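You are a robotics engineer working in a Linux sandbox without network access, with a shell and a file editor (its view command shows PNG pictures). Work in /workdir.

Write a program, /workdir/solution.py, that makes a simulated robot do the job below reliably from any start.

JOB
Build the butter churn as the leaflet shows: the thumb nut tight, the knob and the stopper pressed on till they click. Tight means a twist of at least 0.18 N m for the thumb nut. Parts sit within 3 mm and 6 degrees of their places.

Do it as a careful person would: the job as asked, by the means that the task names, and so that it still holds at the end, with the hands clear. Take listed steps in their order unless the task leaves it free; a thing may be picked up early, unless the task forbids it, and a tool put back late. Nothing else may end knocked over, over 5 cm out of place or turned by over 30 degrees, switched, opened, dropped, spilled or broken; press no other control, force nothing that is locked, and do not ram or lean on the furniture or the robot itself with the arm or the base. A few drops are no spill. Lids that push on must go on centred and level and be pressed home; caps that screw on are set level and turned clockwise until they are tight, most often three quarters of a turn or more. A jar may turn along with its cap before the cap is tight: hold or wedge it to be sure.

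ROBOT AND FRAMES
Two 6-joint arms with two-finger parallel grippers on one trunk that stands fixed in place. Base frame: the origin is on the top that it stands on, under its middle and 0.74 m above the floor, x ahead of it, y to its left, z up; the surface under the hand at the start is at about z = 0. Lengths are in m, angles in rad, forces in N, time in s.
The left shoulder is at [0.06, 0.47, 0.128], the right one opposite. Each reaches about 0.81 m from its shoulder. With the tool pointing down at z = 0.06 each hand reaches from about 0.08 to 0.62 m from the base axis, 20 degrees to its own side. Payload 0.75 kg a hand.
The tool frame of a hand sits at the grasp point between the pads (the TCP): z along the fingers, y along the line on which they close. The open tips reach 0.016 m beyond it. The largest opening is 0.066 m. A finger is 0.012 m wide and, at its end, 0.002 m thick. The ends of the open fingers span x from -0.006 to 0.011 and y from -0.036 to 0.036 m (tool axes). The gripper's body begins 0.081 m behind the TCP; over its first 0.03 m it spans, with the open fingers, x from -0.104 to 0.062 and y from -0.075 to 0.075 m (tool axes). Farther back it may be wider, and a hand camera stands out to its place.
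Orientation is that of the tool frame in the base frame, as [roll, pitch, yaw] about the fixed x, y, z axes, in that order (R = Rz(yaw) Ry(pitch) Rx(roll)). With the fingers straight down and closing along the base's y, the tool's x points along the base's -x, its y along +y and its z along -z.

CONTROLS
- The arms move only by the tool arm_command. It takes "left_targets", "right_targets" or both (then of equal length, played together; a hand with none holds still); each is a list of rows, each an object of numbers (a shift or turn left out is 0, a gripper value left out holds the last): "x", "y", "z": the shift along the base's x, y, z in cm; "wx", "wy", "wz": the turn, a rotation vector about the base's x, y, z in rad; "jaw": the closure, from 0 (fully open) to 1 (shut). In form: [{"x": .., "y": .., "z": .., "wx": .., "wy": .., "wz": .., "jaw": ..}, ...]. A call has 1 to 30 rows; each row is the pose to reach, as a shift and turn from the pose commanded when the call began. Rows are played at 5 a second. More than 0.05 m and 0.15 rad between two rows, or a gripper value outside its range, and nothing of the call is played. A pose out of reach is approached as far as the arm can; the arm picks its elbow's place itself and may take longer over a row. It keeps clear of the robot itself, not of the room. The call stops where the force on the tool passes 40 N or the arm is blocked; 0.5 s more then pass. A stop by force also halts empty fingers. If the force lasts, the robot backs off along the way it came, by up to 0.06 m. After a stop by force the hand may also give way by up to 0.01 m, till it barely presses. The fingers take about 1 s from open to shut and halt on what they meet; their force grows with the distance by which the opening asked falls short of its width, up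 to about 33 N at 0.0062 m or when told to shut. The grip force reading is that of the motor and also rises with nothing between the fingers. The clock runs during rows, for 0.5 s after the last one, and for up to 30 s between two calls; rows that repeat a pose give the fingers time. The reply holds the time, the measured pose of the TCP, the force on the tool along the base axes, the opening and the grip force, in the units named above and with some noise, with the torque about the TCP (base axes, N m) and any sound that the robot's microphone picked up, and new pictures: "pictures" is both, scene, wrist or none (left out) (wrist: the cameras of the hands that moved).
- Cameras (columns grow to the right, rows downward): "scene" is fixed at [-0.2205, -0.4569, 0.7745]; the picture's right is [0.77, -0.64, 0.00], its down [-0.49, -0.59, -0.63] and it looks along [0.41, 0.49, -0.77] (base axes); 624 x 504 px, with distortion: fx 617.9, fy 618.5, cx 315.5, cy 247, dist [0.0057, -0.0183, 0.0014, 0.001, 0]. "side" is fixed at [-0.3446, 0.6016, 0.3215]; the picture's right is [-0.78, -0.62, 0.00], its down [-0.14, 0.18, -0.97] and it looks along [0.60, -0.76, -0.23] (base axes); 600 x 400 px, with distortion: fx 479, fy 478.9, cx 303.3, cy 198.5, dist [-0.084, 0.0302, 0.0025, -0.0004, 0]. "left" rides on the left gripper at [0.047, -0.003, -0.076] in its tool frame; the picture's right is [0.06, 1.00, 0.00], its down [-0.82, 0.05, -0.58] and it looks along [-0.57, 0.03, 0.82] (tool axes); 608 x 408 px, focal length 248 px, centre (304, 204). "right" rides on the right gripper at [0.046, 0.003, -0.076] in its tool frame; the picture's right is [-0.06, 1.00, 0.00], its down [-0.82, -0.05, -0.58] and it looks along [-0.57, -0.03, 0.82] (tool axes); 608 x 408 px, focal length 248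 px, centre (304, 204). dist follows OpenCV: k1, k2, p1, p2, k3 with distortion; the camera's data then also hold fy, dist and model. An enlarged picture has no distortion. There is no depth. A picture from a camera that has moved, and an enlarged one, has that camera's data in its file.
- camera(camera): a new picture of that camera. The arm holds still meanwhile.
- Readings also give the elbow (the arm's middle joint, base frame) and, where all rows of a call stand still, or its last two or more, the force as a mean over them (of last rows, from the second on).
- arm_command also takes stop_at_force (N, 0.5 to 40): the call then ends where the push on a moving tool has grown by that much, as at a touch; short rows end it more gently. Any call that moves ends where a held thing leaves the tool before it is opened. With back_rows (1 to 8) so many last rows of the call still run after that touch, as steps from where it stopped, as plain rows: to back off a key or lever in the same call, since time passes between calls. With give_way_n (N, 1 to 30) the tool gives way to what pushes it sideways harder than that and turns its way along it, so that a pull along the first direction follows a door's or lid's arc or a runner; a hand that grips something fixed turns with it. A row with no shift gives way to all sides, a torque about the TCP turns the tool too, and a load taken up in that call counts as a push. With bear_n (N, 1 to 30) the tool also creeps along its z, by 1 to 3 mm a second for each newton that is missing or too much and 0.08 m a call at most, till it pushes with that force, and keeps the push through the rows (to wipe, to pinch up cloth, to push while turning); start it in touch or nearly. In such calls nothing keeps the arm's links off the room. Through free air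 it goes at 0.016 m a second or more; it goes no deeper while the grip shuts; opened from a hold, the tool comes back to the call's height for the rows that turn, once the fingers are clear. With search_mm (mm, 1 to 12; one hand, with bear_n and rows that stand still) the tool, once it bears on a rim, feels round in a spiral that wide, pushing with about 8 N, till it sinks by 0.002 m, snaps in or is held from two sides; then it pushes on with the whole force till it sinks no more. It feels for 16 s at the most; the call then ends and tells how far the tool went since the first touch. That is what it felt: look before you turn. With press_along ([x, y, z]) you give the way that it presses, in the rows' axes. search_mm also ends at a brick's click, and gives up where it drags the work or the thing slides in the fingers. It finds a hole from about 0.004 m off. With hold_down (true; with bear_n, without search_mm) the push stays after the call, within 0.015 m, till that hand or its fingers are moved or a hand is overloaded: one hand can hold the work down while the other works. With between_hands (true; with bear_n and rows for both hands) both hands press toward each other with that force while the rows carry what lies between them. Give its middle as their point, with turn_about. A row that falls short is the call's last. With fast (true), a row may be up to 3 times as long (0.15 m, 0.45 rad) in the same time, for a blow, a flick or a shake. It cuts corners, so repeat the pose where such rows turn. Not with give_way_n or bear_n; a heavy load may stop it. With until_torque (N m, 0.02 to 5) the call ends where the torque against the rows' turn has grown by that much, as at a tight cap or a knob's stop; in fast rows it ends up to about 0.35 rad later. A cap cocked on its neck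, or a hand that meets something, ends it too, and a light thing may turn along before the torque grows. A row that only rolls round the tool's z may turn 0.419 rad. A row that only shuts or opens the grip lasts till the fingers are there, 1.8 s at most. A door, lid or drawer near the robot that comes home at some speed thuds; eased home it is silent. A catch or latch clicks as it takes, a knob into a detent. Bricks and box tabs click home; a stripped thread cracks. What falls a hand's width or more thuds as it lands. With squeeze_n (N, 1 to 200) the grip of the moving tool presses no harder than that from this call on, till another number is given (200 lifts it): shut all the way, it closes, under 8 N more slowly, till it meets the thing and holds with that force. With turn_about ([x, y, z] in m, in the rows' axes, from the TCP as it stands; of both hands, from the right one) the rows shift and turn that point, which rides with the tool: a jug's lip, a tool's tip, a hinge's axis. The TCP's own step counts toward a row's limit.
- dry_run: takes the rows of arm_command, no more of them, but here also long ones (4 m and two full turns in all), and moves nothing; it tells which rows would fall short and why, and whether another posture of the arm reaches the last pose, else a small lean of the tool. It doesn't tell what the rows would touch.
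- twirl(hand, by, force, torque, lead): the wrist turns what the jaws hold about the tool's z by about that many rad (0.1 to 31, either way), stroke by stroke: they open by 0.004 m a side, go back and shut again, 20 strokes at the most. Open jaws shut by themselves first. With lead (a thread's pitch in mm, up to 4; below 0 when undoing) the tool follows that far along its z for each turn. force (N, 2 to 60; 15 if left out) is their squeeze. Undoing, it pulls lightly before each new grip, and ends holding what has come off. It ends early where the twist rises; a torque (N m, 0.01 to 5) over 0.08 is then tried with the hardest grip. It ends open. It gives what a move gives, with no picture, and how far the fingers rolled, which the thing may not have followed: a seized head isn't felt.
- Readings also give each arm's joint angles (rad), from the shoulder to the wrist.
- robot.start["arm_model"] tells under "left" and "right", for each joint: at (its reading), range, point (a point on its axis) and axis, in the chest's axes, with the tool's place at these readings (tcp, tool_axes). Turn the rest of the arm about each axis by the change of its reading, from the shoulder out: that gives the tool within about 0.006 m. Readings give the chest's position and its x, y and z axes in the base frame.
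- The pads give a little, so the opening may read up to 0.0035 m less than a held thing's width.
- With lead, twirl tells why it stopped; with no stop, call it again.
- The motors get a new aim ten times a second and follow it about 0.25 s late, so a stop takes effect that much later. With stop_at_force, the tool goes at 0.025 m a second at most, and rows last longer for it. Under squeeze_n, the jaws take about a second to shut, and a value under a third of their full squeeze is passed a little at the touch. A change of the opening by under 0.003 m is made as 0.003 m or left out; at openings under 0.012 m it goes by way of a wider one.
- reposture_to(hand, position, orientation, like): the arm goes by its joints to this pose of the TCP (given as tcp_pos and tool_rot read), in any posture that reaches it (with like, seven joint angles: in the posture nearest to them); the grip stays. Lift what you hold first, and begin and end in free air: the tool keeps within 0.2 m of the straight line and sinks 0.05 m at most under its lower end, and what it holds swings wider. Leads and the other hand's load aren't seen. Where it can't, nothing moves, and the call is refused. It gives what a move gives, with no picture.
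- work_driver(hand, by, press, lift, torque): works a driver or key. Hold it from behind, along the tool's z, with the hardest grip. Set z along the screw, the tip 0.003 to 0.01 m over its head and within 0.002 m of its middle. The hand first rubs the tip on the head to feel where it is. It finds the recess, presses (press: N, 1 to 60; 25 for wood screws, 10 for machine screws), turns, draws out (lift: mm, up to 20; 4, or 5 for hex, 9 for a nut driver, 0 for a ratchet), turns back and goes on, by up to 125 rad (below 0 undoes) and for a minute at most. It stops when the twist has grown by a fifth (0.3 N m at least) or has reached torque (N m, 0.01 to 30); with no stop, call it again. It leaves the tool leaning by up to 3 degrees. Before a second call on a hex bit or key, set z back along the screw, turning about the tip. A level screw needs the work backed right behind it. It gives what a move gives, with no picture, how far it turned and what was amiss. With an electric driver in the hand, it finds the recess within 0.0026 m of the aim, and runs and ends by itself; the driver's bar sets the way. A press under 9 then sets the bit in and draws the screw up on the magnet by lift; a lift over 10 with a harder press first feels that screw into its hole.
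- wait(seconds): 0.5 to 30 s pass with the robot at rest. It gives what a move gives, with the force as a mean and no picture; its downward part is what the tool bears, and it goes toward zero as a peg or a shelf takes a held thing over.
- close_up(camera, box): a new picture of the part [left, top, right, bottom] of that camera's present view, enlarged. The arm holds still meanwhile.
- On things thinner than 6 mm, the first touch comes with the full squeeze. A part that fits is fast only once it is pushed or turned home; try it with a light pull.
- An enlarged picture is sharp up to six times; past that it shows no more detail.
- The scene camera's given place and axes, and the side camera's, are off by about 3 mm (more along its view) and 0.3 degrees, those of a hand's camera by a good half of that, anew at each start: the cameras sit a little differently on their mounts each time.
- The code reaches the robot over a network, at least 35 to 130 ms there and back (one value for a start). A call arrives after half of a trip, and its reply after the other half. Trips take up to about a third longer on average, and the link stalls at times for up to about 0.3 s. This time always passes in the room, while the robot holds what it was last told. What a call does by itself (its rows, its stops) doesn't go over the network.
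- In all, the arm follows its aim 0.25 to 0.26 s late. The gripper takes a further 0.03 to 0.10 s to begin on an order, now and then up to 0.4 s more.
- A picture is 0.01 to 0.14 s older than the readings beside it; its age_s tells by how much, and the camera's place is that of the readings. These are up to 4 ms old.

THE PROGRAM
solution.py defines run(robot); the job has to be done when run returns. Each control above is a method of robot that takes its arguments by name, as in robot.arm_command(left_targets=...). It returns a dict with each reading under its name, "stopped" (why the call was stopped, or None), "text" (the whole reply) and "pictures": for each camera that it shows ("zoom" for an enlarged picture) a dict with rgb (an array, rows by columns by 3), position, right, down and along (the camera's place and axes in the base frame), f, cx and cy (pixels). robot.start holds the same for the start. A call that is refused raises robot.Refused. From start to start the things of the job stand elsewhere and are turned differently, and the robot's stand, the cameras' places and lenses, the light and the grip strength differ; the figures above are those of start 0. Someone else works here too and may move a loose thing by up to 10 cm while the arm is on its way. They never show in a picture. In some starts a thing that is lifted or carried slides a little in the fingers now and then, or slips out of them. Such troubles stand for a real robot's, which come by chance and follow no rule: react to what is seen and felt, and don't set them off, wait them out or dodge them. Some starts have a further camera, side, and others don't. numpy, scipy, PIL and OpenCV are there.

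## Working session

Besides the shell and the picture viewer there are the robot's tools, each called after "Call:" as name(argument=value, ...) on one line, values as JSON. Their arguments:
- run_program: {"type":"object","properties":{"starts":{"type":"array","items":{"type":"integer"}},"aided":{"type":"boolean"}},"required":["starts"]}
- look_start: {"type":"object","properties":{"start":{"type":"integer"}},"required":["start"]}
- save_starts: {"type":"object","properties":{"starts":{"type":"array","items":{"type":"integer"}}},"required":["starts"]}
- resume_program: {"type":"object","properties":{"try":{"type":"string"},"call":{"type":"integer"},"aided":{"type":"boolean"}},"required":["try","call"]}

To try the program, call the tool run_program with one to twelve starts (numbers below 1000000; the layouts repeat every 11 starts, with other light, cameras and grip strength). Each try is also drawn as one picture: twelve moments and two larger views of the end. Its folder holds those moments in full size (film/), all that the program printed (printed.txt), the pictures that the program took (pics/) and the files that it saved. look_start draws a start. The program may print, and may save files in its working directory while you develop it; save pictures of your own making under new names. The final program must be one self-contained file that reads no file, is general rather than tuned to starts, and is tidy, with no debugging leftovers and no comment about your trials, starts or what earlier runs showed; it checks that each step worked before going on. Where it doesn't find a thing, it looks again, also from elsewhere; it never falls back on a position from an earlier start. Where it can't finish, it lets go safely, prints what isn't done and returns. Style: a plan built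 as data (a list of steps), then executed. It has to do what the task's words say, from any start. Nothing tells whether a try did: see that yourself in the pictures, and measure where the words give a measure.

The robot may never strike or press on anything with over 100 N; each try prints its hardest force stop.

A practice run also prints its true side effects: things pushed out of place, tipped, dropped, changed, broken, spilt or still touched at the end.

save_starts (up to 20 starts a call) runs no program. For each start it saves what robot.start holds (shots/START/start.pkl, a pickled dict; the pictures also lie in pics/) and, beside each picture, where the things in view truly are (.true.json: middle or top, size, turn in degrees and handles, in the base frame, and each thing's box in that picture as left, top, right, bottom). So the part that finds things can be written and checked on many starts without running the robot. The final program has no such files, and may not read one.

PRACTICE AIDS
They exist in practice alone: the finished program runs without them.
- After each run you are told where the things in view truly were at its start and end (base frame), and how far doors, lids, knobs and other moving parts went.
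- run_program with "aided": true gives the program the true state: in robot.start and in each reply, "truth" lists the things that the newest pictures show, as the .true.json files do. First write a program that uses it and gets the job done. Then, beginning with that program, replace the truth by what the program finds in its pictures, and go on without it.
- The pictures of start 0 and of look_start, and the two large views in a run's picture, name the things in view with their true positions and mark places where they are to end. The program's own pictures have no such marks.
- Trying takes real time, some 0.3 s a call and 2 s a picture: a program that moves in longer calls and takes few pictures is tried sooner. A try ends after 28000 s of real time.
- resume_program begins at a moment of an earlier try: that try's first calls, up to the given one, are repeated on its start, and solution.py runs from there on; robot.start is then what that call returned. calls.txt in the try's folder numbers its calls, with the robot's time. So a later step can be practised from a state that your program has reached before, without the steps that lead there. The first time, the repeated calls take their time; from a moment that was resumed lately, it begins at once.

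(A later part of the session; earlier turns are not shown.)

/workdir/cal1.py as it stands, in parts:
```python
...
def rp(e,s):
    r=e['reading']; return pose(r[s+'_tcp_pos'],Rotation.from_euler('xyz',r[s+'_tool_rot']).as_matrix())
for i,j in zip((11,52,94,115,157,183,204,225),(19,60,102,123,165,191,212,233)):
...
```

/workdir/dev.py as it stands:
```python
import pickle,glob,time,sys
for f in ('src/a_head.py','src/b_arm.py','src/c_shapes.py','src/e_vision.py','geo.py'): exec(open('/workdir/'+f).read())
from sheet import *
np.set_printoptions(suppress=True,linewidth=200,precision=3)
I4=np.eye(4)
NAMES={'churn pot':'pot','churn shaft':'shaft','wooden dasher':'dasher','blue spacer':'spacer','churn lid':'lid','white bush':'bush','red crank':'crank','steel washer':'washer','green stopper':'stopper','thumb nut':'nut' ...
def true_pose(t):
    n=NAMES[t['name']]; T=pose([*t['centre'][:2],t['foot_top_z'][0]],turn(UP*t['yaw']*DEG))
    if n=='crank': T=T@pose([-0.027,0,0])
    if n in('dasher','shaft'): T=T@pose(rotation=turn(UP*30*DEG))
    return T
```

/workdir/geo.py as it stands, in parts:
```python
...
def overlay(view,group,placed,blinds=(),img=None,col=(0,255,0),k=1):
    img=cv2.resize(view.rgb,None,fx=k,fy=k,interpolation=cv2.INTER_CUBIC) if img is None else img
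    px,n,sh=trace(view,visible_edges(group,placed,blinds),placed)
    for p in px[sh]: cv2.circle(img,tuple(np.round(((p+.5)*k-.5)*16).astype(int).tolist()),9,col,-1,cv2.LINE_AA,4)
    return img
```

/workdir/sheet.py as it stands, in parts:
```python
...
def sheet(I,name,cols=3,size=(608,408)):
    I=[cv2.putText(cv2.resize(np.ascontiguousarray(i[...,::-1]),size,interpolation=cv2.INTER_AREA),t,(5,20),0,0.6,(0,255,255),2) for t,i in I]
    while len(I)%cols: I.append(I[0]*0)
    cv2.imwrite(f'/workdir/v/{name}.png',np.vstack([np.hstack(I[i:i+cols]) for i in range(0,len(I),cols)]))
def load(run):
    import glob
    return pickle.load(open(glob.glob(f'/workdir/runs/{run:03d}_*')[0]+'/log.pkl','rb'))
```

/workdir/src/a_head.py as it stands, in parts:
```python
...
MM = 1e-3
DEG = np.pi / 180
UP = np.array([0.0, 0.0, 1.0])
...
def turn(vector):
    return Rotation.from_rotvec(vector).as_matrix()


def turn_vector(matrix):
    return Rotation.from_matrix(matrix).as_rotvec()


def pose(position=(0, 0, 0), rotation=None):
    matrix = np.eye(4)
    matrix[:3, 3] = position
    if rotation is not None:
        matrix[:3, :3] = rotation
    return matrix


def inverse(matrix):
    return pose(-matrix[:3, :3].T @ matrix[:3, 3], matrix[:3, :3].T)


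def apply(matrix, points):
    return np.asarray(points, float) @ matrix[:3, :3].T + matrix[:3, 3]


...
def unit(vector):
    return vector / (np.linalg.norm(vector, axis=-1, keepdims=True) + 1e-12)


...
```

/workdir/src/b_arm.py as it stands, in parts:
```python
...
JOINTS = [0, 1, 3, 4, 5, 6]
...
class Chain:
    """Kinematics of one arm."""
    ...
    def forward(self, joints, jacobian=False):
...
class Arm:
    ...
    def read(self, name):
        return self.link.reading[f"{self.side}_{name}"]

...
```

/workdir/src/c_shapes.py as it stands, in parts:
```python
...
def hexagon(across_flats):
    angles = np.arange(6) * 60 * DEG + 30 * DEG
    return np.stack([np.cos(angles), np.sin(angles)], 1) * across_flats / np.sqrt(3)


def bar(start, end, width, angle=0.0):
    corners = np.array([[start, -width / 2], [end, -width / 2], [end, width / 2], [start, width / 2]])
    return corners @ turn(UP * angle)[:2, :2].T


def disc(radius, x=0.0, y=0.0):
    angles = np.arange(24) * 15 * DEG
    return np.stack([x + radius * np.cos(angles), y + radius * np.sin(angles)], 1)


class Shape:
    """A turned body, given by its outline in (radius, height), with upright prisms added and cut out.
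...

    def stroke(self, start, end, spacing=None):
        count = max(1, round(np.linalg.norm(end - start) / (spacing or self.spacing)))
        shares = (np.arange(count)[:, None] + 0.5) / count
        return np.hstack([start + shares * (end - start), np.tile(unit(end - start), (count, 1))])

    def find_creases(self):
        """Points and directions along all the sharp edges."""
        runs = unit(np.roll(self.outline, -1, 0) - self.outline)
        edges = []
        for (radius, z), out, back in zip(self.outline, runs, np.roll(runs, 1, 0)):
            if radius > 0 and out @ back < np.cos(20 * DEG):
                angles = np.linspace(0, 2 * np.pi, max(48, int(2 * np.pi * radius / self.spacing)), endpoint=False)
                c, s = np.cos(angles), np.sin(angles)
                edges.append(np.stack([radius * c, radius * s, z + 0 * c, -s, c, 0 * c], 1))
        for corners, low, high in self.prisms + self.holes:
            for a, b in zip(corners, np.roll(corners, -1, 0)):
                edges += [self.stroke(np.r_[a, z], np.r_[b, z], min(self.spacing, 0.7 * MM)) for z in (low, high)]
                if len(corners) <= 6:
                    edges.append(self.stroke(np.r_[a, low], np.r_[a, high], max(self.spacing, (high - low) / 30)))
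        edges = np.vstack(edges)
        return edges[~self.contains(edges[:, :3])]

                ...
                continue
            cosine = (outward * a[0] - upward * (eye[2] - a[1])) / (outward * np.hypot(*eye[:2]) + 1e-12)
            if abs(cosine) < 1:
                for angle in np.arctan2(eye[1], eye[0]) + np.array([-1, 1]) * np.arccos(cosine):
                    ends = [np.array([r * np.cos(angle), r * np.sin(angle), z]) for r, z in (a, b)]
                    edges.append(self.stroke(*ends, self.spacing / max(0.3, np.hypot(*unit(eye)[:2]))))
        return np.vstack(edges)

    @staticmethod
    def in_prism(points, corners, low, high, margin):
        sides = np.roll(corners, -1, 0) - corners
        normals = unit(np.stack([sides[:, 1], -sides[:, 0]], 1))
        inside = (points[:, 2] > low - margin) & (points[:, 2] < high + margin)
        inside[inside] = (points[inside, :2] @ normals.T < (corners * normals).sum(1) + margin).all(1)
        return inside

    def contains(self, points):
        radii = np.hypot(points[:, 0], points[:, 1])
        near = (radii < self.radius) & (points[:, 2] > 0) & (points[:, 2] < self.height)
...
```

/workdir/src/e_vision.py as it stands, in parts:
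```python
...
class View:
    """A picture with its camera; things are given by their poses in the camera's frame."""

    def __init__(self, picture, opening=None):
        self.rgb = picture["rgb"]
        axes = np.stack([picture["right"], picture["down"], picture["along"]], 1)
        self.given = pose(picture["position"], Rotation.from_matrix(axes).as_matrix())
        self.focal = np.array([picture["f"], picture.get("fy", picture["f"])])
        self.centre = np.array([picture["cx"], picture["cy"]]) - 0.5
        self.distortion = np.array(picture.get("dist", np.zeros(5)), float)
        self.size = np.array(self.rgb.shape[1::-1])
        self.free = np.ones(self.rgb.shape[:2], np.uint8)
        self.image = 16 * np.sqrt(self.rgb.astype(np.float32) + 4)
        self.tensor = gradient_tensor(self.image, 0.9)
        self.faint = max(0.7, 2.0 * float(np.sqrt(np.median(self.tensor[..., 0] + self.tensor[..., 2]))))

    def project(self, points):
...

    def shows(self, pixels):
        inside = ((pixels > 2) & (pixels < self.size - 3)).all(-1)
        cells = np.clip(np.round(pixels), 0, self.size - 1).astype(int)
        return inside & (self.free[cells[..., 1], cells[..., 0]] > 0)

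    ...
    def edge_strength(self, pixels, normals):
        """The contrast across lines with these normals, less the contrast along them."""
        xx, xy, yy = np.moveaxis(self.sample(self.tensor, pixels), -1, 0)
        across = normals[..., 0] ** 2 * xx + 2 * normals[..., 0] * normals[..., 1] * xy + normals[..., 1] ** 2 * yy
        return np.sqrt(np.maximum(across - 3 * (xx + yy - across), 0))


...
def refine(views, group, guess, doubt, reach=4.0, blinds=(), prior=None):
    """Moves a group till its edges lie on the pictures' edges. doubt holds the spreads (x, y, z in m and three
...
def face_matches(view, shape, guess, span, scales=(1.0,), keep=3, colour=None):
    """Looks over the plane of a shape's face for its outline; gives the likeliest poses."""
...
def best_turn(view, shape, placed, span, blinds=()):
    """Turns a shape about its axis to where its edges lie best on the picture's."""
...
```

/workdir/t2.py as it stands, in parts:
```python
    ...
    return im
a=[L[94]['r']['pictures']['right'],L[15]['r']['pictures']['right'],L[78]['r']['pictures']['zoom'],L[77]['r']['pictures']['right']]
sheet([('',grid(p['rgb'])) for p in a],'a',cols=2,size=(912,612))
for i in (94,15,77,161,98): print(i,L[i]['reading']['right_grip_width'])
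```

View /workdir/v/a.png

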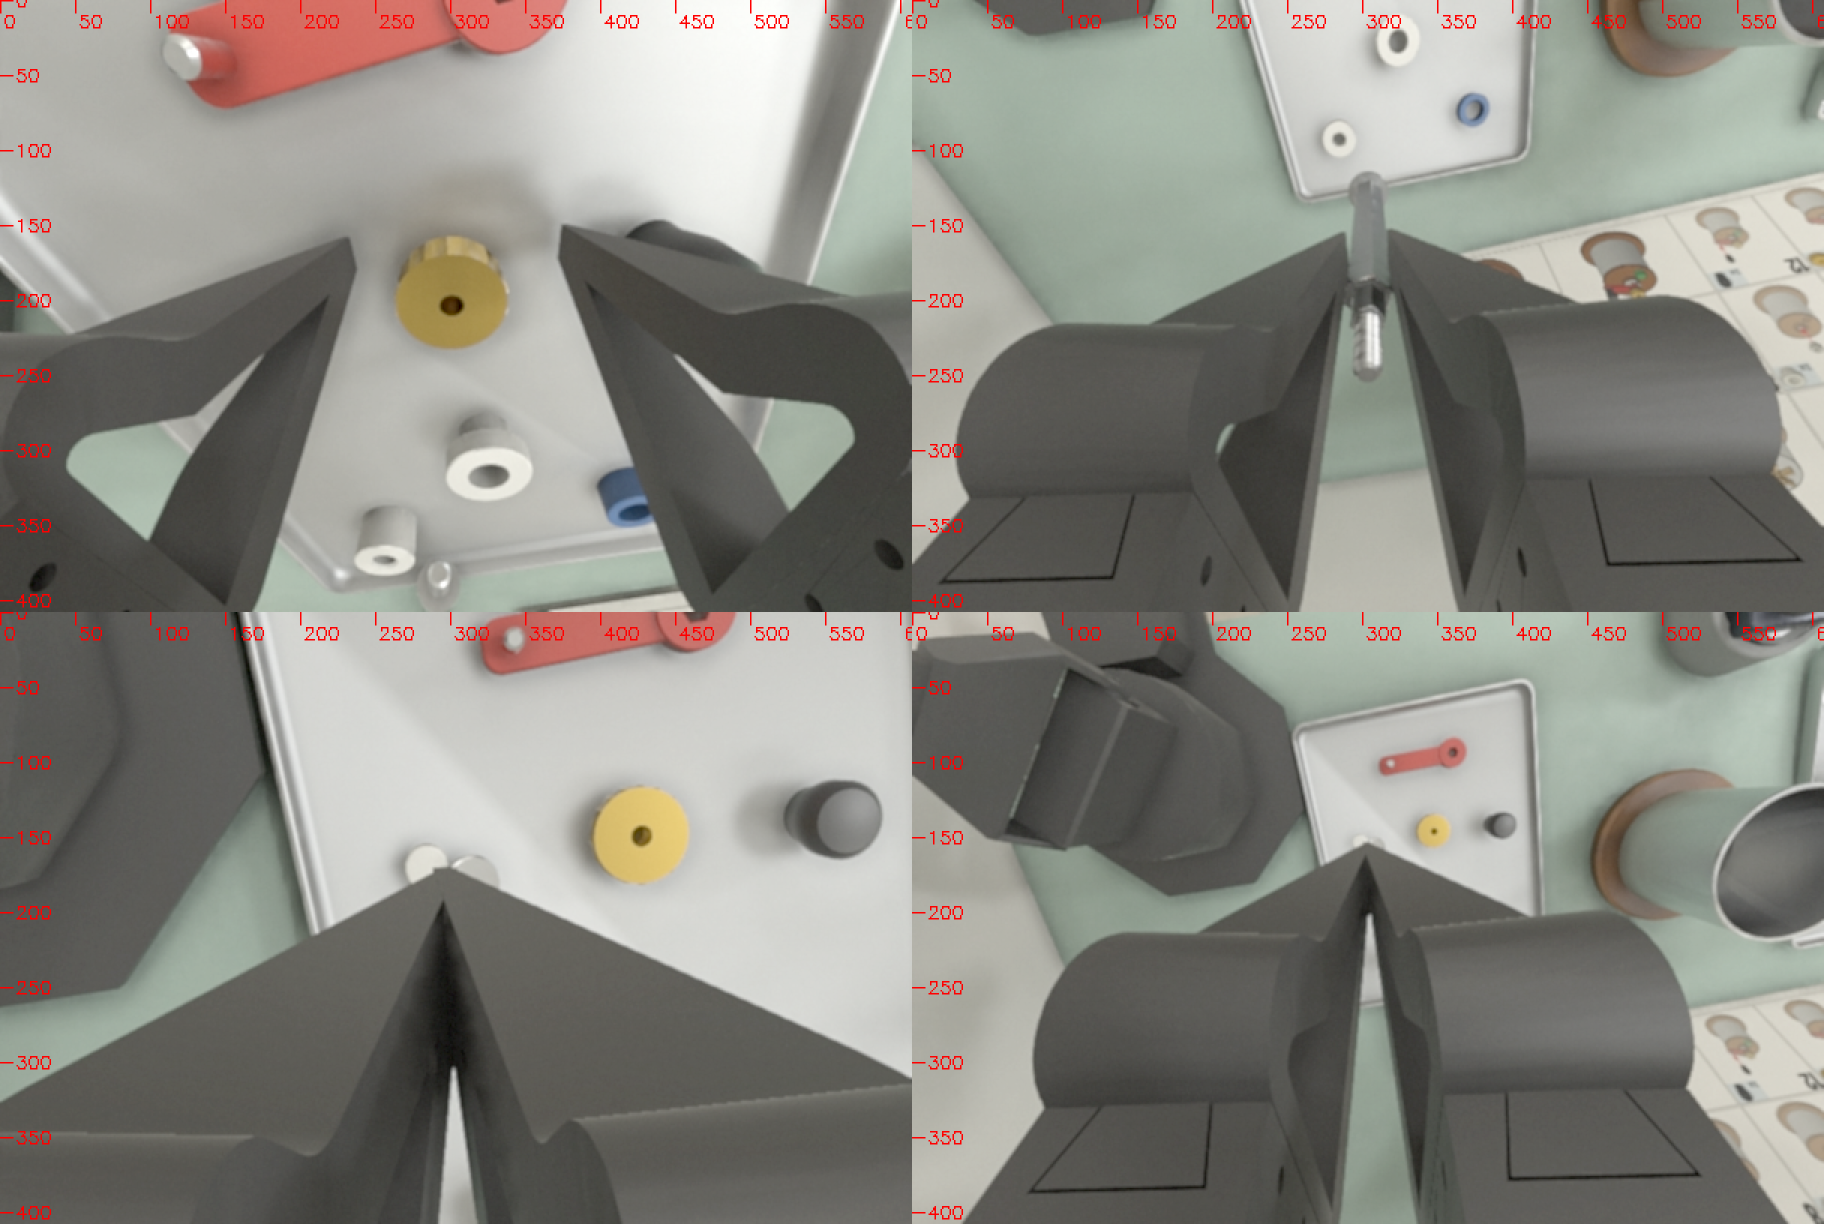

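```bash
cd /workdir; cat > fing.py <<'E'
exec(open('dev.py').read())
from scipy.optimize import least_squares
L=load(7)
def rp(r,s): return pose(r[s+'_tcp_pos'],Rotation.from_euler('xyz',r[s+'_tool_rot']).as_matrix())
def mk(r,pic,s):
    v=View(pic); return v,inverse(v.given)@rp(r,s),r[s+'_grip_width']
def lines(p,w):
    ax,ay,az,bx,by,cx,cy,dx,dy,t=p; out=[]
    for s in(1,-1):
        f=lambda x,y,z:np.array([x,s*(y+w*500),z])*MM
        out+=[(f(ax,ay,az),f(bx,by,az)),(f(bx,by,az),f(cx,cy,-50)),(f(ax,ay+t,az),f(dx,dy,-15))]
    return out
def dist(v,P,l,uv):
    a,b=v.project(apply(P,np.array(l))); n=unit((b-a)[::-1]*[1,-1]); return (np.atleast_2d(uv)-a)@n
v1=mk(L[94]['reading'],L[94]['r']['pictures']['right'],'right'); v2=mk(L[15]['reading'],L[15]['r']['pictures']['right'],'right')
lab=[(v1,0,(374,150)),(v1,0,(372,172)),(v1,1,(372,172)),(v1,1,(456,408)),(v1,2,(376,150)),(v1,2,(550,198)),(v1,3,(233,158)),(v1,3,(237,178)),(v1,4,(237,178)),(v1,4,(172,408)),(v1,5,(231,158)),(v1,5,(60,221)),(v2,2,(320,153)),(v2,2,(442,201)),(v2,1,(360,408)),(v2,5,(286,155)),(v2,5,(158,215)),(v2,4,(258,408))]
M=lambda m:pose(np.array(m[:3])*MM,turn(np.array(m[3:])*DEG))
p0=np.array([4.5,0,16,-4.5,0,-20,2,12,20,1.5])
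def res(x): return np.r_[[dist(v,P@M(x[10:]),lines(x[:10],w)[k],np.array(uv)-.5)[0] for (v,P,w),k,uv in lab],(x[:10]-p0)/[5,2,3,5,2,30,10,30,30,1],x[10:]/[2,2,2,.3,.3,.3]]
x=least_squares(res,np.r_[p0,np.zeros(6)]).x; print(x,np.abs(res(x)).max())
def pts(v,P,l,reach):
    a,b=v.project(apply(P,np.array(l))); n=unit((b-a)[::-1]*[1,-1]); ln=np.linalg.norm(b-a)
    s=np.linspace(4/ln,1-4/ln,max(3,int(ln/8)))[:,None]; c=a+s*(b-a); c=c[v.shows(c)]
    if not len(c): return c
    o=np.arange(-reach,reach+.1,.25); pr=c[:,None]+o[:,None]*n; st=v.edge_strength(pr,n[None,None]); k=st.argmax(1)
    ok=(st.max(1)>6)&(k>0)&(k<len(o)-1); return pr[np.arange(len(c)),k][ok]
sets=[[mk(L[i]['reading'],L[i]['r']['pictures']['right'],'right') for i in (8,11,15,49,52,56,70,73,91,94,98,115,119,157,161)],[mk(L[i]['reading'],L[i]['r']['pictures']['left'],'left') for i in (180,183,187,201,204,208,222,225,229)]]
for k in range(20):
    r=pickle.load(open(f'shots/{k}/start.pkl','rb'))
    for s in('left','right'): sets.append([mk(r,r['pictures'][s],s)])
x=np.r_[x[:10],x[10:],np.zeros(6*len(sets)-6)]
sets=[[e for e in S if e[2]>0.04] for S in sets]
for reach in (14,8,4,2.5):
    D=[(i,v,P,w,k,pts(v,P@M(x[10+6*i:16+6*i]),l,reach)) for i,S in enumerate(sets) for v,P,w in S for k,l in enumerate(lines(x[:10],w))]
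    D=[d for d in D if len(d[-1])]
    def res(x): return np.concatenate([dist(v,P@M(x[10+6*i:16+6*i]),lines(x[:10],w)[k],uv) for i,v,P,w,k,uv in D]+[(x[10:].reshape(-1,6)/[2,2,2,.25,.25,.25]).ravel()])
    from scipy.sparse import lil_matrix
    J=lil_matrix((len(res(x)),len(x))); r=0
    for d in D: n=len(d[-1]); J[r:r+n,:10]=1; J[r:r+n,10+6*d[0]:16+6*d[0]]=1; r+=n
    for j in range(len(x)-10): J[r+j,10+j]=1
    x=least_squares(res,x,loss='soft_l1',f_scale=.5,jac_sparsity=J,max_nfev=25,x_scale='jac').x
    print(reach,x[:10],np.median(np.abs(res(x)[:r])),flush=True)
m=x[10:].reshape(-1,6); print(m[:14]); print(m.std(0),m.mean(0))
E
time python3 fing.py
```

```text
[  5.295   0.297  16.329  -3.847   0.52  -28.531   6.703  10.042  19.62    1.649   0.186  -0.986   0.176  -0.023   0.001   0.073] 0.9576835079682088
14 [  5.447   0.657  17.696  -4.018   0.724 -27.742   7.104  10.941  22.524   3.99 ] 0.2143902252056035
8 [ -6.066  11.264  47.232 -17.59   11.168 -47.938  18.419   8.147  40.276   8.364] 0.2115108557660166
4 [ -6.301  11.45   47.731 -17.932  11.358 -48.261  18.641   8.163  40.298   8.486] 0.22306147663412654
2.5 [ -6.381  11.504  47.89  -18.02   11.421 -48.654  18.824   7.982  40.962   8.521] 0.23709957155486752
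[[-5.119 -1.651  4.563  0.218 -0.433  0.096]
 [-0.028  0.228  4.026  0.235 -0.17   0.083]
 [-1.03  -1.037  4.378 -0.062 -0.077  0.152]
 [-2.364 -0.728 -1.621 -0.008  0.045 -0.042]
 [ 2.446 -0.009 -2.317  0.141  0.06   0.008]
 [-2.71  -1.868 -1.803  0.108 -0.189  0.061]
 [ 1.495  4.319 -2.885 -0.013  0.133 -0.303]
 [ 0.632  0.755 -1.622 -0.046  0.116 -0.031]
 [ 0.817  1.858  1.892 -0.116  0.073  0.026]
 [-3.084 -1.188  2.937 -0.159 -0.141  0.033]
 [-3.482  0.922  1.899  0.114 -0.054  0.133]
 [ 0.196  0.691 -1.555 -0.262 -0.033  0.067]
 [ 1.479  2.426 -0.802 -0.244 -0.047 -0.149]
 [-1.453 -1.861  0.694  0.238 -0.056  0.025]]
[1.867 1.896 2.843 0.219 0.114 0.486] [-0.299  0.202  0.029  0.021 -0.006  0.088]
real	0m29.073s
user	0m28.575s
sys	0m0.622s
```

```bash
cd /workdir; python3 - <<'E'
s=open('fing.py').read()
s=s.replace("(x[10:].reshape(-1,6)/[2,2,2,.25,.25,.25]).ravel()])","(x[10:].reshape(-1,6)/[2,2,2,.25,.25,.25]).ravel(),(x[[2,9]]-[16,1.8])*[20,20],x[10:].reshape(-1,6).mean(0)*20])")
s=s.replace("    x=least_squares(res,x,loss","    J[-8:,:]=1\n    x=least_squares(res,x,loss").replace("jac_sparsity=J,max_nfev=25,x_scale='jac'","max_nfev=8,x_scale='jac'")
s=s.replace("for k in range(20):","for k in range(12):")
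s=s.replace("def res(x): return np.concatenate([dist(v,P@M(x[10+6*i:16+6*i]),lines(x[:10],w)[k],uv) for i,v,P,w,k,uv in D]","import functools\n    @functools.lru_cache(100000)\n    def one(j,m,p):\n        i,v,P,w,k,uv=D[j]; return dist(v,P@M(m),lines(p,w)[k],uv)\n    def res(x): return np.concatenate([one(j,tuple(x[10+6*d[0]:16+6*d[0]]),tuple(x[:10])) for j,d in enumerate(D)]")
open('fing.py','w').write(s)
E
time python3 fing.py
```

```text
[  5.295   0.297  16.329  -3.847   0.52  -28.531   6.703  10.042  19.62    1.649   0.186  -0.986   0.176  -0.023   0.001   0.073] 0.9576835079682088
14 [  5.63    0.343  16.659  -3.803   0.529 -28.147   6.895  10.729  21.807   2.446] 0.7297736715953622
8 [  5.637   0.339  16.684  -3.828   0.516 -28.131   6.902  10.721  21.775   2.441] 0.5997762216019361
4 [  5.639   0.331  16.713  -3.871   0.495 -28.123   6.907  10.707  21.723   2.416] 0.4338255161150844
2.5 [  5.741   0.405  16.846  -4.061   0.403 -28.038   6.951  10.677  21.585   2.123] 0.24250246976356543
[[ 0.037 -0.747 -0.741  0.073 -0.243 -0.078]
 [ 3.988 -0.635 -0.905  0.245 -0.102  0.073]
 [ 1.392 -1.355  3.321  0.057 -0.088  0.417]
 [ 0.225  0.01  -0.561 -0.047 -0.012 -0.02 ]
 [ 4.118 -0.661 -1.055  0.094 -0.134  0.08 ]
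 [-0.122 -1.038 -0.901  0.035 -0.218 -0.014]
 [ 3.411  2.84  -0.654  0.007 -0.059 -0.294]
 [ 1.692  0.255  2.599  0.082 -0.31  -0.303]
 [ 1.15   0.279 -0.284 -0.062 -0.106 -0.16 ]
 [-0.158 -0.137  2.57  -0.227  0.021  0.027]
 [-0.357  0.072  1.653  0.069  0.166  0.042]
 [ 1.363  0.229  2.415 -0.083 -0.356 -0.152]
 [ 0.912  0.198  1.968 -0.134 -0.09   0.032]
 [ 0.848 -0.621  1.276  0.087 -0.278  0.104]]
[1.241 0.907 1.662 0.106 0.129 0.16 ] [ 1.414 -0.141  0.427  0.008 -0.087  0.018]
real	0m9.502s
user	0m13.028s
sys	0m0.384s
```

```bash
cd /workdir; python3 - <<'E'
s=open('fing.py').read()
s=s.replace("for k in range(12):","for k in range(20):").replace("for reach in (14,8,4,2.5):","for reach in (14,10,6,4,2.5,2):")
s=s.replace("x=least_squares(res,x,loss='soft_l1',f_scale=.5,max_nfev=8,x_scale='jac').x","""w=np.ones(len(res(x))); w[:r]=.3/(1+(res(x)[:r]/(reach/2))**2)
    x=least_squares(lambda x:w*res(x),x,max_nfev=4,method='trf',x_scale='jac').x""")
open('fing.py','w').write(s)
E
time python3 fing.py
```

```text
[  5.295   0.297  16.329  -3.847   0.52  -28.531   6.703  10.042  19.62    1.649   0.186  -0.986   0.176  -0.023   0.001   0.073] 0.9576835079682088
14 [  7.939  -0.32   16.     -1.75    0.017 -24.121   5.763  10.96   23.354   1.8  ] 0.4850702544567425
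10 [  8.051  -0.068  16.     -1.522  -0.018 -23.199   5.465  14.16   15.424   1.8  ] 0.31432640615905055
6 [  8.1     0.053  15.999  -1.52   -0.01  -23.219   5.499  14.403  15.232   1.8  ] 0.25220031249618713
4 [  8.182   0.038  15.999  -1.437  -0.049 -23.127   5.46   14.375  15.651   1.8  ] 0.25044999080736263
2.5 [  8.257   0.013  15.999  -1.351  -0.085 -23.033   5.412  14.335  16.055   1.8  ] 0.2527596373874956
2 [  8.338  -0.026  15.999  -1.281  -0.119 -22.815   5.303  14.484  15.745   1.8  ] 0.25125903458695087
[[-1.654 -0.614 -1.641  0.077 -0.096 -0.03 ]
 [ 2.063 -0.715 -1.723  0.102 -0.081 -0.002]
 [-0.418 -1.685  2.471 -0.019  0.033  0.01 ]
 [-1.762  0.063 -0.84  -0.002  0.019 -0.023]
 [ 2.001 -0.796 -1.414  0.021 -0.018 -0.002]
 [-2.035 -0.946 -1.3    0.022 -0.007 -0.019]
 [ 1.026  2.825 -1.699  0.033 -0.015 -0.078]
 [ 0.624  1.273 -0.839  0.005  0.006 -0.024]
 [ 0.507  0.754  1.288 -0.027  0.018  0.019]
 [-2.119 -0.183  1.805 -0.012  0.015 -0.016]
 [-2.36  -0.012  1.268  0.015  0.03   0.013]
 [ 0.296  1.131 -0.858 -0.054 -0.016  0.02 ]
 [ 1.015  1.164 -0.62  -0.016 -0.009 -0.002]
 [-1.057 -0.62   0.569  0.063 -0.001 -0.049]]
[1.361 1.065 1.276 0.032 0.027 0.024] [ 0.     0.055 -0.001  0.008  0.    -0.01 ]
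real	0m17.706s
user	0m22.442s
sys	0m0.559s
```

```bash
cd /workdir; cat > src/d_parts.py <<'E'


def ring(bore, radius, height, outer=0.6, inner=0.5):
    return [(bore + inner, 0), (radius - outer, 0), (radius, outer), (radius, height - outer), (radius - outer, height),
            (bore + inner, height), (bore, height - inner), (bore, inner)]


SHAPES = {
    "pot": Shape([(0, 0), (70, 0), (70, 11.5), (67, 14.5), (52, 14.5), (52, 115.6), (52.25, 115.6), (50.1, 115.6),
                  (50.1, 18), (10.6, 18), (10.6, 36), (6.2, 36), (5.2, 35), (5.2, 18), (0, 18)], face_z=115.6),
    "shaft": Shape([(0, 0), (3.85, 0), (4.85, 1), (4.85, 18), (10, 18), (10, 22), (3, 22), (3, 153), (2, 154), (0, 154)],
                   [(hexagon(12), 22, 125), (hexagon(8), 125, 136)], period=60 * DEG),
    "dasher": Shape([(0, 0), (13.1, 0), (13.1, 23), (12.1, 24), (0, 24)],
                    [(bar(12, 37, 5.5, k * 60 * DEG), 0, 12.5) for k in range(6)], [(hexagon(12.8), 0, 24)], period=60 * DEG),
    "spacer": Shape(ring(7.3, 12, 14)),
    "lid": Shape([(10.4, 0), (47, 0), (49, 2), (49, 9), (56, 9), (56, 15), (54, 17), (17, 17), (17, 26.8), (15.8, 28),
                  (11.4, 28), (10.4, 27)], holes=[(disc(9.2, 34.6), 0, 17)], period=360 * DEG),
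    "bush": Shape([(7.3, 0), (8.9, 0), (9.9, 1), (9.9, 12), (15, 12), (15, 19.4), (14.4, 20), (7.3, 20)]),
    "stopper": Shape([(0, 0), (7, 0), (8.5, 1.5), (8.5, 10), (12, 10), (12, 22.5), (10.5, 24), (0, 24)]),
    "crank": Shape([(0, 0), (11, 0), (11, 11.4), (10.4, 12), (0, 12)],
                   [([(7, -7.5), (62, -7.5), (65, -4.5), (65, 4.5), (62, 7.5), (7, 7.5), (6.9, 0)], 2, 10), (disc(3, 57.5), 10, 23.5)],
                   [(hexagon(8.6), 0, 12)], face_z=12, period=360 * DEG),
    "washer": Shape(ring(3.5, 11, 3, 0.5)),
    "nut": Shape([(3.3, 0), (7.6, 0), (7.6, 4), (14.4, 4), (14.4, 15), (3.3, 15)]),
    "knob": Shape([(0, 0), (8.6, 0), (8.6, 7.5), (11.5, 23), (10.6, 30), (8.3, 34), (0, 34)]),
}


class Fingers:
    """The two fingers at an opening, in the tool's frame: their outline and its sharp stretches."""

    OUTLINE = np.array([(8.3, 0, 16), (-1.3, 0, 16), (-30, 7, -72), (0, 90, -80), (23, 60, -40), (23, 30, -40),
                        (16.5, 21, -26), (8.3, 1.8, 16)]) * MM
    LINES = np.array([[(8.3, 0, 15.9), (-1.3, 0, 15.9)], [(-1.3, 0, 16), (-22.8, 5.3, -50)],
                      [(8.3, 1.8, 16), (14.5, 15.7, -15)]]) * MM
    face_z = 0.0

    def __init__(self, opening):
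        self.outlines = [(self.OUTLINE + [0, opening / 2, 0]) * [1, side, 1] for side in (1, -1)]
        self.lines = np.vstack([(self.LINES + [0, opening / 2, 0]) * [1, side, 1] for side in (1, -1)])

    def edges(self, eye):
        return np.vstack([Shape.stroke(start, end, 0.7 * MM) for start, end in self.lines])
E
python3 - <<'E'
s=open('/workdir/src/c_shapes.py').read()
s=s.replace('''    def stroke(self, start, end, spacing=None):
        count = max(1, round(np.linalg.norm(end - start) / (spacing or self.spacing)))''','''    @staticmethod
    def stroke(start, end, spacing):
        count = max(1, round(np.linalg.norm(end - start) / spacing))''')
s=s.replace("if radius > 0 and out @ back < np.cos(20 * DEG):","if radius > 0 and back[0] * out[1] - back[1] * out[0] > np.sin(20 * DEG):")
open('/workdir/src/c_shapes.py','w').write(s)
s=open('/workdir/src/d_parts.py').read()
s=s.replace("(52, 14.5), (52, 115.6), (52.25, 115.6), (50.1, 115.6),","(52, 14.5), (52, 110), (52.25, 115.6), (50.1, 115.6),")
open('/workdir/src/d_parts.py','w').write(s)
s=open('/workdir/src/e_vision.py').read()
s=s.replace("def __init__(self, picture, opening=None):","def __init__(self, picture):")
s=s.replace('''    def shows(self, pixels):''','''    def cover(self, outlines):
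        """Leaves out what lies behind these outlines."""
        polygons = [np.round(self.project(outline)).astype(np.int32) for outline in outlines]
        for polygon in polygons:
            cv2.fillPoly(self.free, [polygon], 0)
        cv2.polylines(self.free, polygons, True, 0, int(4 + self.focal[0] / 120))

    def shows(self, pixels):''')
open('/workdir/src/e_vision.py','w').write(s)
s=open('/workdir/dev.py').read()
s=s.replace("'src/c_shapes.py',","'src/c_shapes.py','src/d_parts.py',")
s+='''
def rp(r,s): return pose(r[s+'_tcp_pos'],Rotation.from_euler('xyz',r[s+'_tool_rot']).as_matrix())
def truths(r):
    T={}
    for t in r['truth']:
        if t['name'] in NAMES: T.setdefault(NAMES[t['name']],[]).append(true_pose(t))
    return T
'''
open('/workdir/dev.py','w').write(s)
E
cat > t3.py <<'E'
exec(open('dev.py').read())
from scipy.optimize import least_squares
for k in range(0,20,3):
    r=pickle.load(open(f'shots/{k}/start.pkl','rb'))
    for s in('left','right'):
        v=View(r['pictures'][s]); g=inverse(v.given)@rp(r,s)
        f=refine([v],[(Fingers(r[s+'_grip_width']),I4)],g,[.002]*3+[.004]*3,reach=16); d=inverse(g)@f.pose
        print(k,s,round(f.score,2),d[:3,3]*1e3,turn_vector(d[:3,:3])/DEG,end=' | ')
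    print()
out=[]
for run in (3,7):
  L=load(run); r0=L[0]['r']
  for s in ('right','left'):
    v=View(r0['pictures'][s]); g=inverse(v.given)@rp(r0,s); ch=Chain(r0,s)
    mount=refine([v],[(Fingers(r0[s+'_grip_width']),I4)],g,[.002]*3+[.004]*3,reach=16).pose
    D=[]
    for e in L[1:]:
        r=e['r']
        if s in r.get('pictures',{}) and 'held' not in e['tag'] and 'shown' not in e['tag'] and 'truth' in r:
            rr=e.get('reading',r)
            if s+'_joint angles' not in rr: continue
            q=np.array(rr[s+'_joint angles'])[JOINTS]; v=View(r['pictures'][s]); v.cover([apply(mount,o) for o in Fingers(rr[s+'_grip_width']).outlines])
            img=v.rgb.copy(); img[v.free==0]//=2
            for n,Ws in truths(r).items():
                for W in Ws:
                    S=SHAPES[n]; g=mount@inverse(ch.forward(q))@W; c=apply(g,UP*S.face_z)
                    if n=='shaft' or c[2]<.03 or np.linalg.norm(c)>.25 or not v.shows(v.project(c)): continue
                    fits=[refine([v],[(S,I4)],best_turn(v,S,c,.15) if S.period else c,[.005]*3+[.06,.06,.1],reach=5) for c in face_matches(v,S,g,.022,np.linspace(.88,1.12,13))]
                    f=max(fits,key=lambda f:f.score)
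                    if f.score>.5 and f.count>100: D.append((q,n,f.pose,W,f.score)); overlay(v,[(S,I4)],f.pose,img=img)
            out.append((e['tag'],img))
    def res(x,pr=False):
        o=[]
        for q,n,P,W,sc in D:
            E=ch.forward(q+x[:6]*DEG)@inverse(mount)@P; z=UP*SHAPES[n].face_z
            e=np.r_[(apply(E,z)-apply(W,z))*1e3,E[:2,2]/DEG]; o.append(e/[1,1,1.5,1.5,1.5])
            if pr: print(f'   {n:8}',np.round(e,1),np.round(q,2))
        return np.r_[np.concatenate(o),x/5]
    x=least_squares(res,np.zeros(6),loss='soft_l1').x
    print(run,s,len(D),'offsets deg',x,'rms before',np.sqrt(np.mean(res(0*x)**2)),'after',np.sqrt(np.mean(res(x)**2)))
    if run==7: res(x,True)
sheet(out[-14:-2:2],'a')
E
python3 t3.py
```

```text
0 left 0.93 [-0.539 -1.548  3.533] [-0.01  -0.11   0.243] | 0 right 0.95 [-1.766  0.044 -0.834] [-0.091  0.107 -0.12 ] | 
3 left 0.97 [0.422 0.86  1.716] [-0.086 -0.022  0.107] | 3 right 0.97 [-2.329 -0.107  2.603] [-0.233 -0.227 -0.108] | 
6 left 0.9 [ 0.472  0.529 -1.05 ] [0.144 0.109 0.141] | 6 right 0.96 [ 3.436 -0.72   0.545] [-0.197  0.193  0.138] | 
9 left 0.98 [-1.731 -1.533 -0.343] [0.197 0.001 0.035] | 9 right 0.94 [-1.635  1.892  1.939] [ 0.062 -0.083 -0.029] | 
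12 left 0.9 [ 1.738 -1.332 -0.403] [0.146 0.026 0.072] | 12 right 0.97 [-0.836  0.081  0.841] [-0.154 -0.035 -0.004] | 
15 left 0.98 [0.897 1.06  0.155] [ 0.113 -0.02   0.095] | 15 right 0.97 [ 1.657 -0.758  0.203] [-0.072  0.221 -0.126] | 
18 left 0.98 [-1.254  0.925  2.767] [-0.131 -0.123  0.134] | 18 right 0.95 [ 0.589 -0.995  0.765] [ 0.002 -0.078 -0.063] | Traceback (most recent call last):
  File "/workdir/t3.py", line 39, in <module>
    x=least_squares(res,np.zeros(6),loss='soft_l1').x
      ~~~~~~~~~~~~~^^^^^^^^^^^^^^^^^^^^^^^^^^^^^^^^
    return func(*args, **kwargs)
    vector_fun = VectorFunction(
        fun_wrapped,
    ...<6 lines>...
        workers=workers
    )
    self._update_fun()
    ~~~~~~~~~~~~~~~~^^
    self.f = self.fun_wrapped(xp_copy(self.x))
             ~~~~~~~~~~~~~~~~^^^^^^^^^^^^^^^^^
    return np.atleast_1d(self.fun(x))
                         ~~~~~~~~^^^
    return self.f(x, *self.args, **self.kwargs)
           ~~~~~~^^^^^^^^^^^^^^^^^^^^^^^^^^^^^^
  File "/workdir/t3.py", line 38, in res
    return np.r_[np.concatenate(o),x/5]
                 ~~~~~~~~~~~~~~^^^
ValueError: need at least one array to concatenate
```

View /workdir/v/a.png

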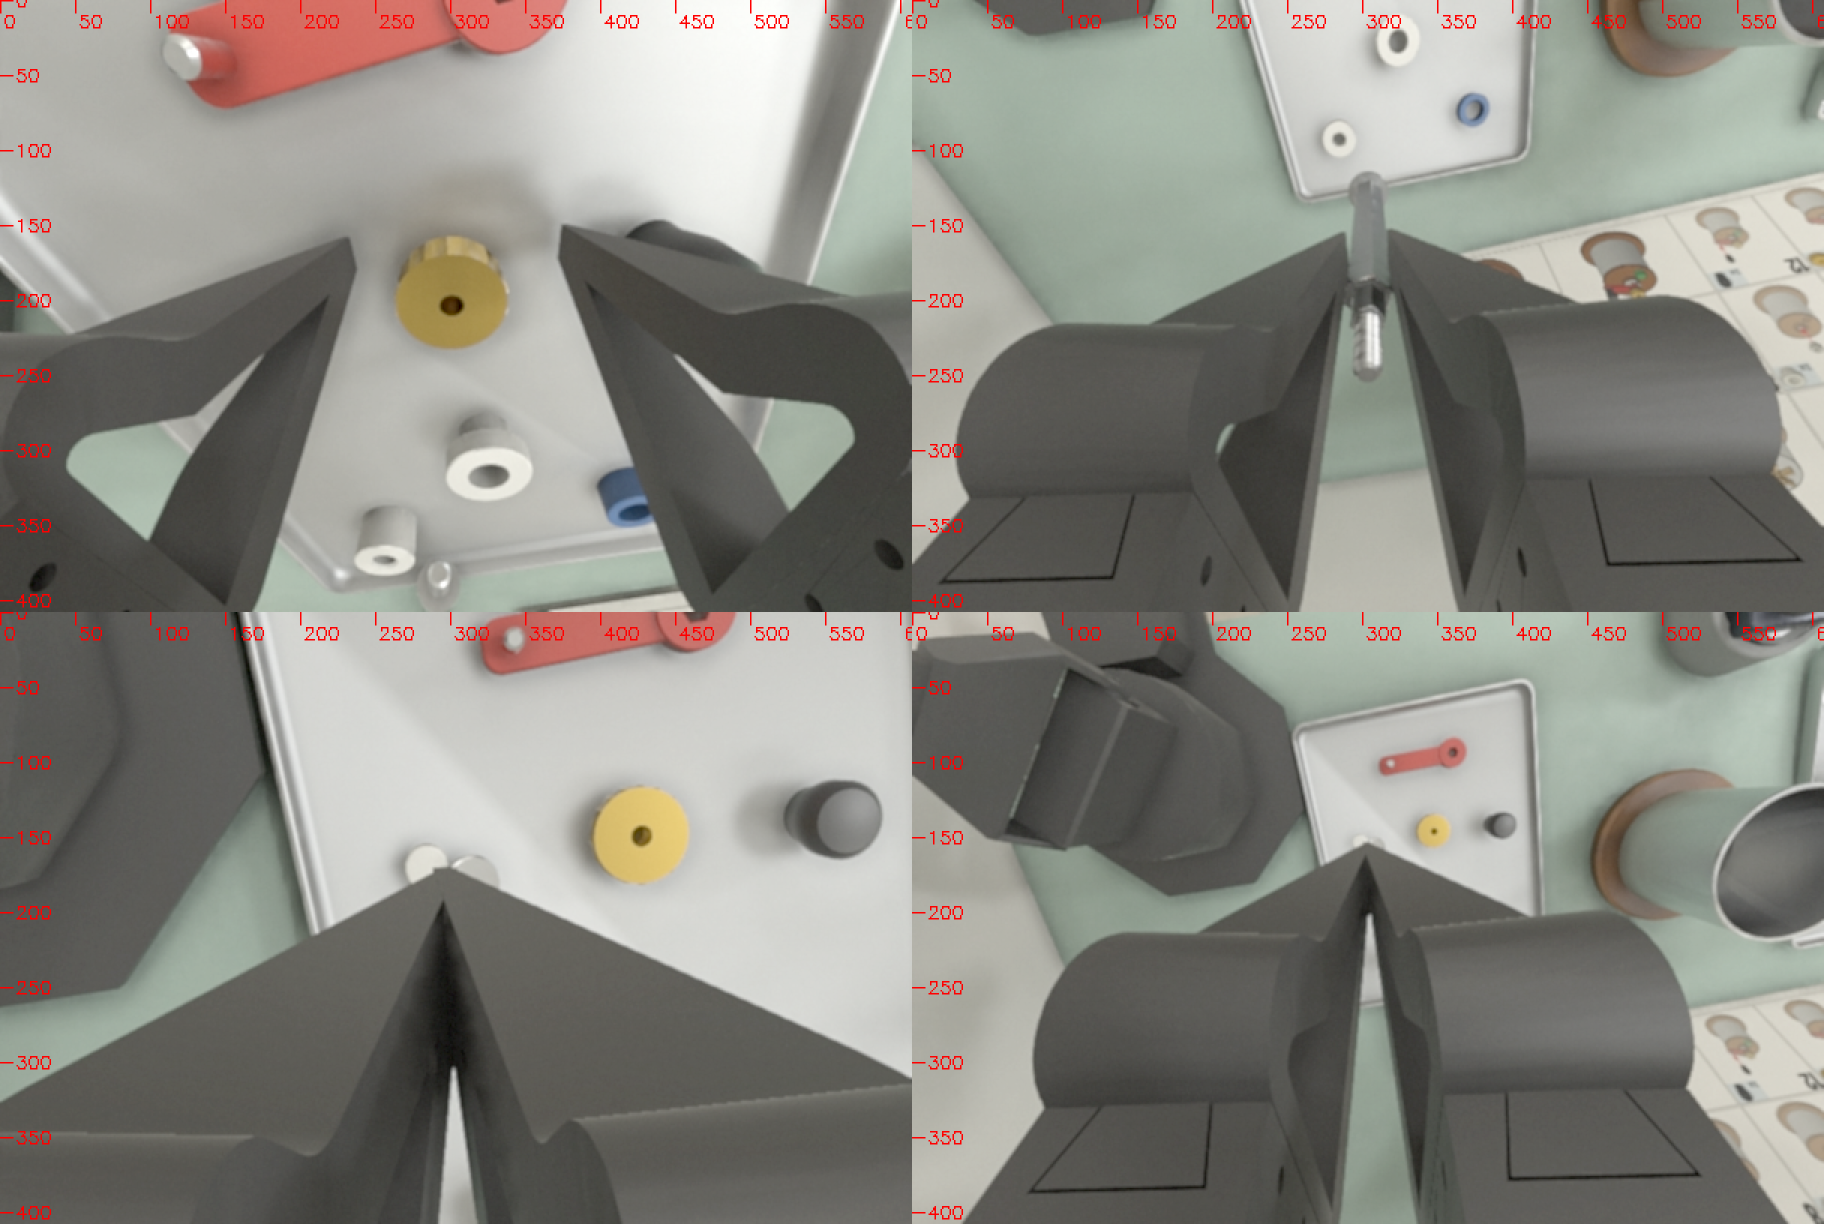

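```bash
cd /workdir; python3 - <<'E'
s=open('t3.py').read()
s=s.replace("for k in range(0,20,3):","for k in []:")
s=s.replace("    for e in L[1:]:\n        r=e['r']","    tr=r0\n    for e in L[1:]:\n        r=e['r']; tr=r if 'truth' in r else tr")
s=s.replace(" and 'truth' in r:",":").replace("truths(r).items()","truths(tr).items()").replace("for run in (3,7):","for run in (7,3):").replace("    def res(x,pr","    if not D: print(run,s,'none',L[3].keys(),L[3]['r'].keys()); continue\n    def res(x,pr")
s=s.replace("sheet(out[-14:-2:2],'a')","sheet(out[2:14:2],'a')")
open('t3.py','w').write(s)
E
python3 t3.py
```

```text
7 right 31 offsets deg [-0.818 -0.732  0.735  3.748 -1.352  4.639] rms before 7.384024409456604 after 2.9539972998798674
   bush     [  0.   -0.1  -3.2   1.2 -10.8] [ 0.67 -0.33  2.07  0.    1.4   0.67]
   spacer   [ 0.2  2.8 -5.8 -0.8 -1.4] [ 0.67 -0.29  2.19  0.    1.24  0.66]
   bush     [ -0.8   0.8  -3.2   1.5 -13.5] [ 0.67 -0.29  2.19  0.    1.24  0.66]
   bush     [ 0.4  0.5 -0.4 -1.6 -0.8] [ 0.98 -0.18  2.33 -0.    0.98  0.98]
   bush     [ 0.2  0.2 -0.1 -0.5 -0.1] [ 0.97 -0.06  2.4   0.    0.8   0.97]
   crank    [-2.   3.  -8.2 -2.6  7. ] [ 0.84 -0.37  2.52  0.21  1.18  0.76]
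   washer   [ 1.7 -0.6 -7.3 -5.1  1.6] [ 0.84 -0.37  2.52  0.21  1.18  0.76]
   nut      [-0.7 -1.3  0.3  1.5 -1.8] [ 0.84 -0.37  2.52  0.21  1.18  0.76]
   knob     [-2.  -4.8  2.  -1.2 -4.2] [ 0.84 -0.37  2.52  0.21  1.18  0.76]
   washer   [ 2.2 -0.8 -6.9 -4.7  0.4] [ 0.85 -0.26  2.6   0.24  0.99  0.7 ]
   spacer   [ 7.4  2.4 -5.3 -0.1 -0.4] [ 1.22 -0.26  2.42 -0.    0.99  1.22]
   bush     [-0.3  0.6  1.1 -0.4  0.9] [ 1.22 -0.26  2.42 -0.    0.99  1.22]
   nut      [ 1.6  0.  -1.5  0.5 -3.7] [ 1.22 -0.26  2.42 -0.    0.99  1.22]
   spacer   [ 3.   0.8 -1.   0.6  0.5] [ 1.22 -0.15  2.5   0.    0.79  1.21]
   bush     [ 0.5 -0.1  0.5 -0.2  0.7] [ 1.22 -0.15  2.5   0.    0.79  1.21]
   nut      [ 1.5 -0.4 -0.2  1.9 -0.7] [ 1.22 -0.15  2.5   0.    0.79  1.21]
   spacer   [ 7.1 -0.4 -5.6  0.6 -0.4] [ 1.28 -0.1   2.22  0.    1.03  1.28]
   bush     [-1.1  1.   2.2  0.3  0.5] [ 1.28 -0.1   2.22  0.    1.03  1.28]
   nut      [ 1.3 -1.  -1.3  2.1 -1.6] [ 1.28 -0.1   2.22  0.    1.03  1.28]
   knob     [-2.5  0.5  5.5 -2.5  0.7] [ 1.28 -0.1   2.22  0.    1.03  1.28]
   spacer   [ 5.9 -0.4 -3.   0.7  0. ] [ 1.28 -0.01  2.3   0.    0.86  1.27]
   washer   [ -5.1 -15.2   0.2  -9.9   0.9] [ 1.28 -0.01  2.3   0.    0.86  1.27]
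   knob     [-1.2 -0.   2.2 -1.9  0.3] [ 1.28 -0.01  2.3   0.    0.86  1.27]
   nut      [-5.1 -0.5 20.6 10.8 -6.5] [ 1.34 -0.38  2.09 -0.    1.3   0.76]
   knob     [-3.2 -2.9 11.6 -2.9 -1.4] [ 1.34 -0.38  2.09 -0.    1.3   0.76]
   nut      [ 3.2 -0.7 -6.6  0.7 -0.9] [ 1.34 -0.38  2.09 -0.    1.3   0.76]
   knob     [-3.4 -2.9 12.4 -3.3 -1.9] [ 1.34 -0.38  2.09 -0.    1.3   0.76]
   spacer   [ 0.4  0.8  0.2 -1.7 -0.4] [0.94 0.07 2.06 0.   1.03 0.94]
   bush     [0.5 0.7 1.2 0.7 0.5] [0.94 0.07 2.06 0.   1.03 0.94]
   spacer   [ 0.5  0.7  0.3 -0.2 -0.5] [0.94 0.16 2.12 0.   0.87 0.94]
   bush     [0.4 0.5 0.9 0.2 0. ] [0.94 0.16 2.12 0.   0.87 0.94]
7 left 15 offsets deg [-0.277  0.287 -0.507 -0.778  1.584  2.735] rms before 3.064701305854863 after 0.6337049409497642
   dasher   [-0.9  1.  -0.2 -0.1 -0.6] [ 0.88 -0.06  2.17 -0.    1.03  0.89]
   dasher   [-0.1  0.9 -0.6 -0.4 -0.4] [ 0.88 -0.06  2.17 -0.    1.03  0.89]
   dasher   [-1.   0.3 -0.2 -0.6 -0.3] [0.88 0.03 2.24 0.   0.87 0.87]
   dasher   [-0.6  0.4 -0.1  0.4  0.7] [0.88 0.03 2.24 0.   0.87 0.87]
   dasher   [ 0.8  0.3  0.5 -1.1 -0.3] [ 1.17 -0.16  2.29  0.31  1.04  1.36]
   lid      [-0.8 -1.6  0.1 -1.  -0. ] [ 1.17 -0.16  2.29  0.31  1.04  1.36]
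   stopper  [ 0.4 -1.3 -0.1 -0.5  0.2] [ 1.17 -0.16  2.29  0.31  1.04  1.36]
   lid      [-1.1 -0.7  0.8  0.8  0.3] [ 1.17 -0.06  2.37  0.35  0.87  1.29]
   dasher   [ 1.   1.9 -0.5 -0.9 -0.4] [1.17 0.16 1.92 0.3  1.1  1.38]
   dasher   [ 1.1 -0.1  0.1 -0.9 -0.1] [1.17 0.16 1.92 0.3  1.1  1.38]
   lid      [-0.2 -1.5  1.2 -1.8 -0.1] [1.17 0.16 1.92 0.3  1.1  1.38]
   stopper  [-0.3 -0.8  0.1 -1.5 -0.3] [1.17 0.16 1.92 0.3  1.1  1.38]
   dasher   [ 0.6  0.5 -0.1 -0.5 -0.4] [1.17 0.24 1.98 0.32 0.96 1.33]
   lid      [-0.1 -1.   0.8 -1.9 -0.3] [1.17 0.24 1.98 0.32 0.96 1.33]
   stopper  [-0.4  0.  -1.2 -0.6 -0.2] [1.17 0.24 1.98 0.32 0.96 1.33]
3 right none dict_keys(['tag', 'r', 'd', 'w', 'h']) dict_keys(['stopped', 'text', 'clock', 'left_tcp_pos', 'left_tool_rot', 'left_contact_force', 'left_wrist_torque', 'left_grip_width', 'left_grip_force', 'left_joint angles', 'left_elbow', 'right_tcp_pos', 'right_tool_rot', 'right_contact_force', 'right_wrist_torque', 'right_grip_width', 'right_grip_force', 'right_joint angles', 'right_elbow', "right joints allow a turn about the tool's z of", 'chest position', 'chest axes', 'truth', 'pictures'])
3 left none dict_keys(['tag', 'r', 'd', 'w', 'h']) dict_keys(['stopped', 'text', 'clock', 'left_tcp_pos', 'left_tool_rot', 'left_contact_force', 'left_wrist_torque', 'left_grip_width', 'left_grip_force', 'left_joint angles', 'left_elbow', 'right_tcp_pos', 'right_tool_rot', 'right_contact_force', 'right_wrist_torque', 'right_grip_width', 'right_grip_force', 'right_joint angles', 'right_elbow', "right joints allow a turn about the tool's z of", 'chest position', 'chest axes', 'truth', 'pictures'])
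```

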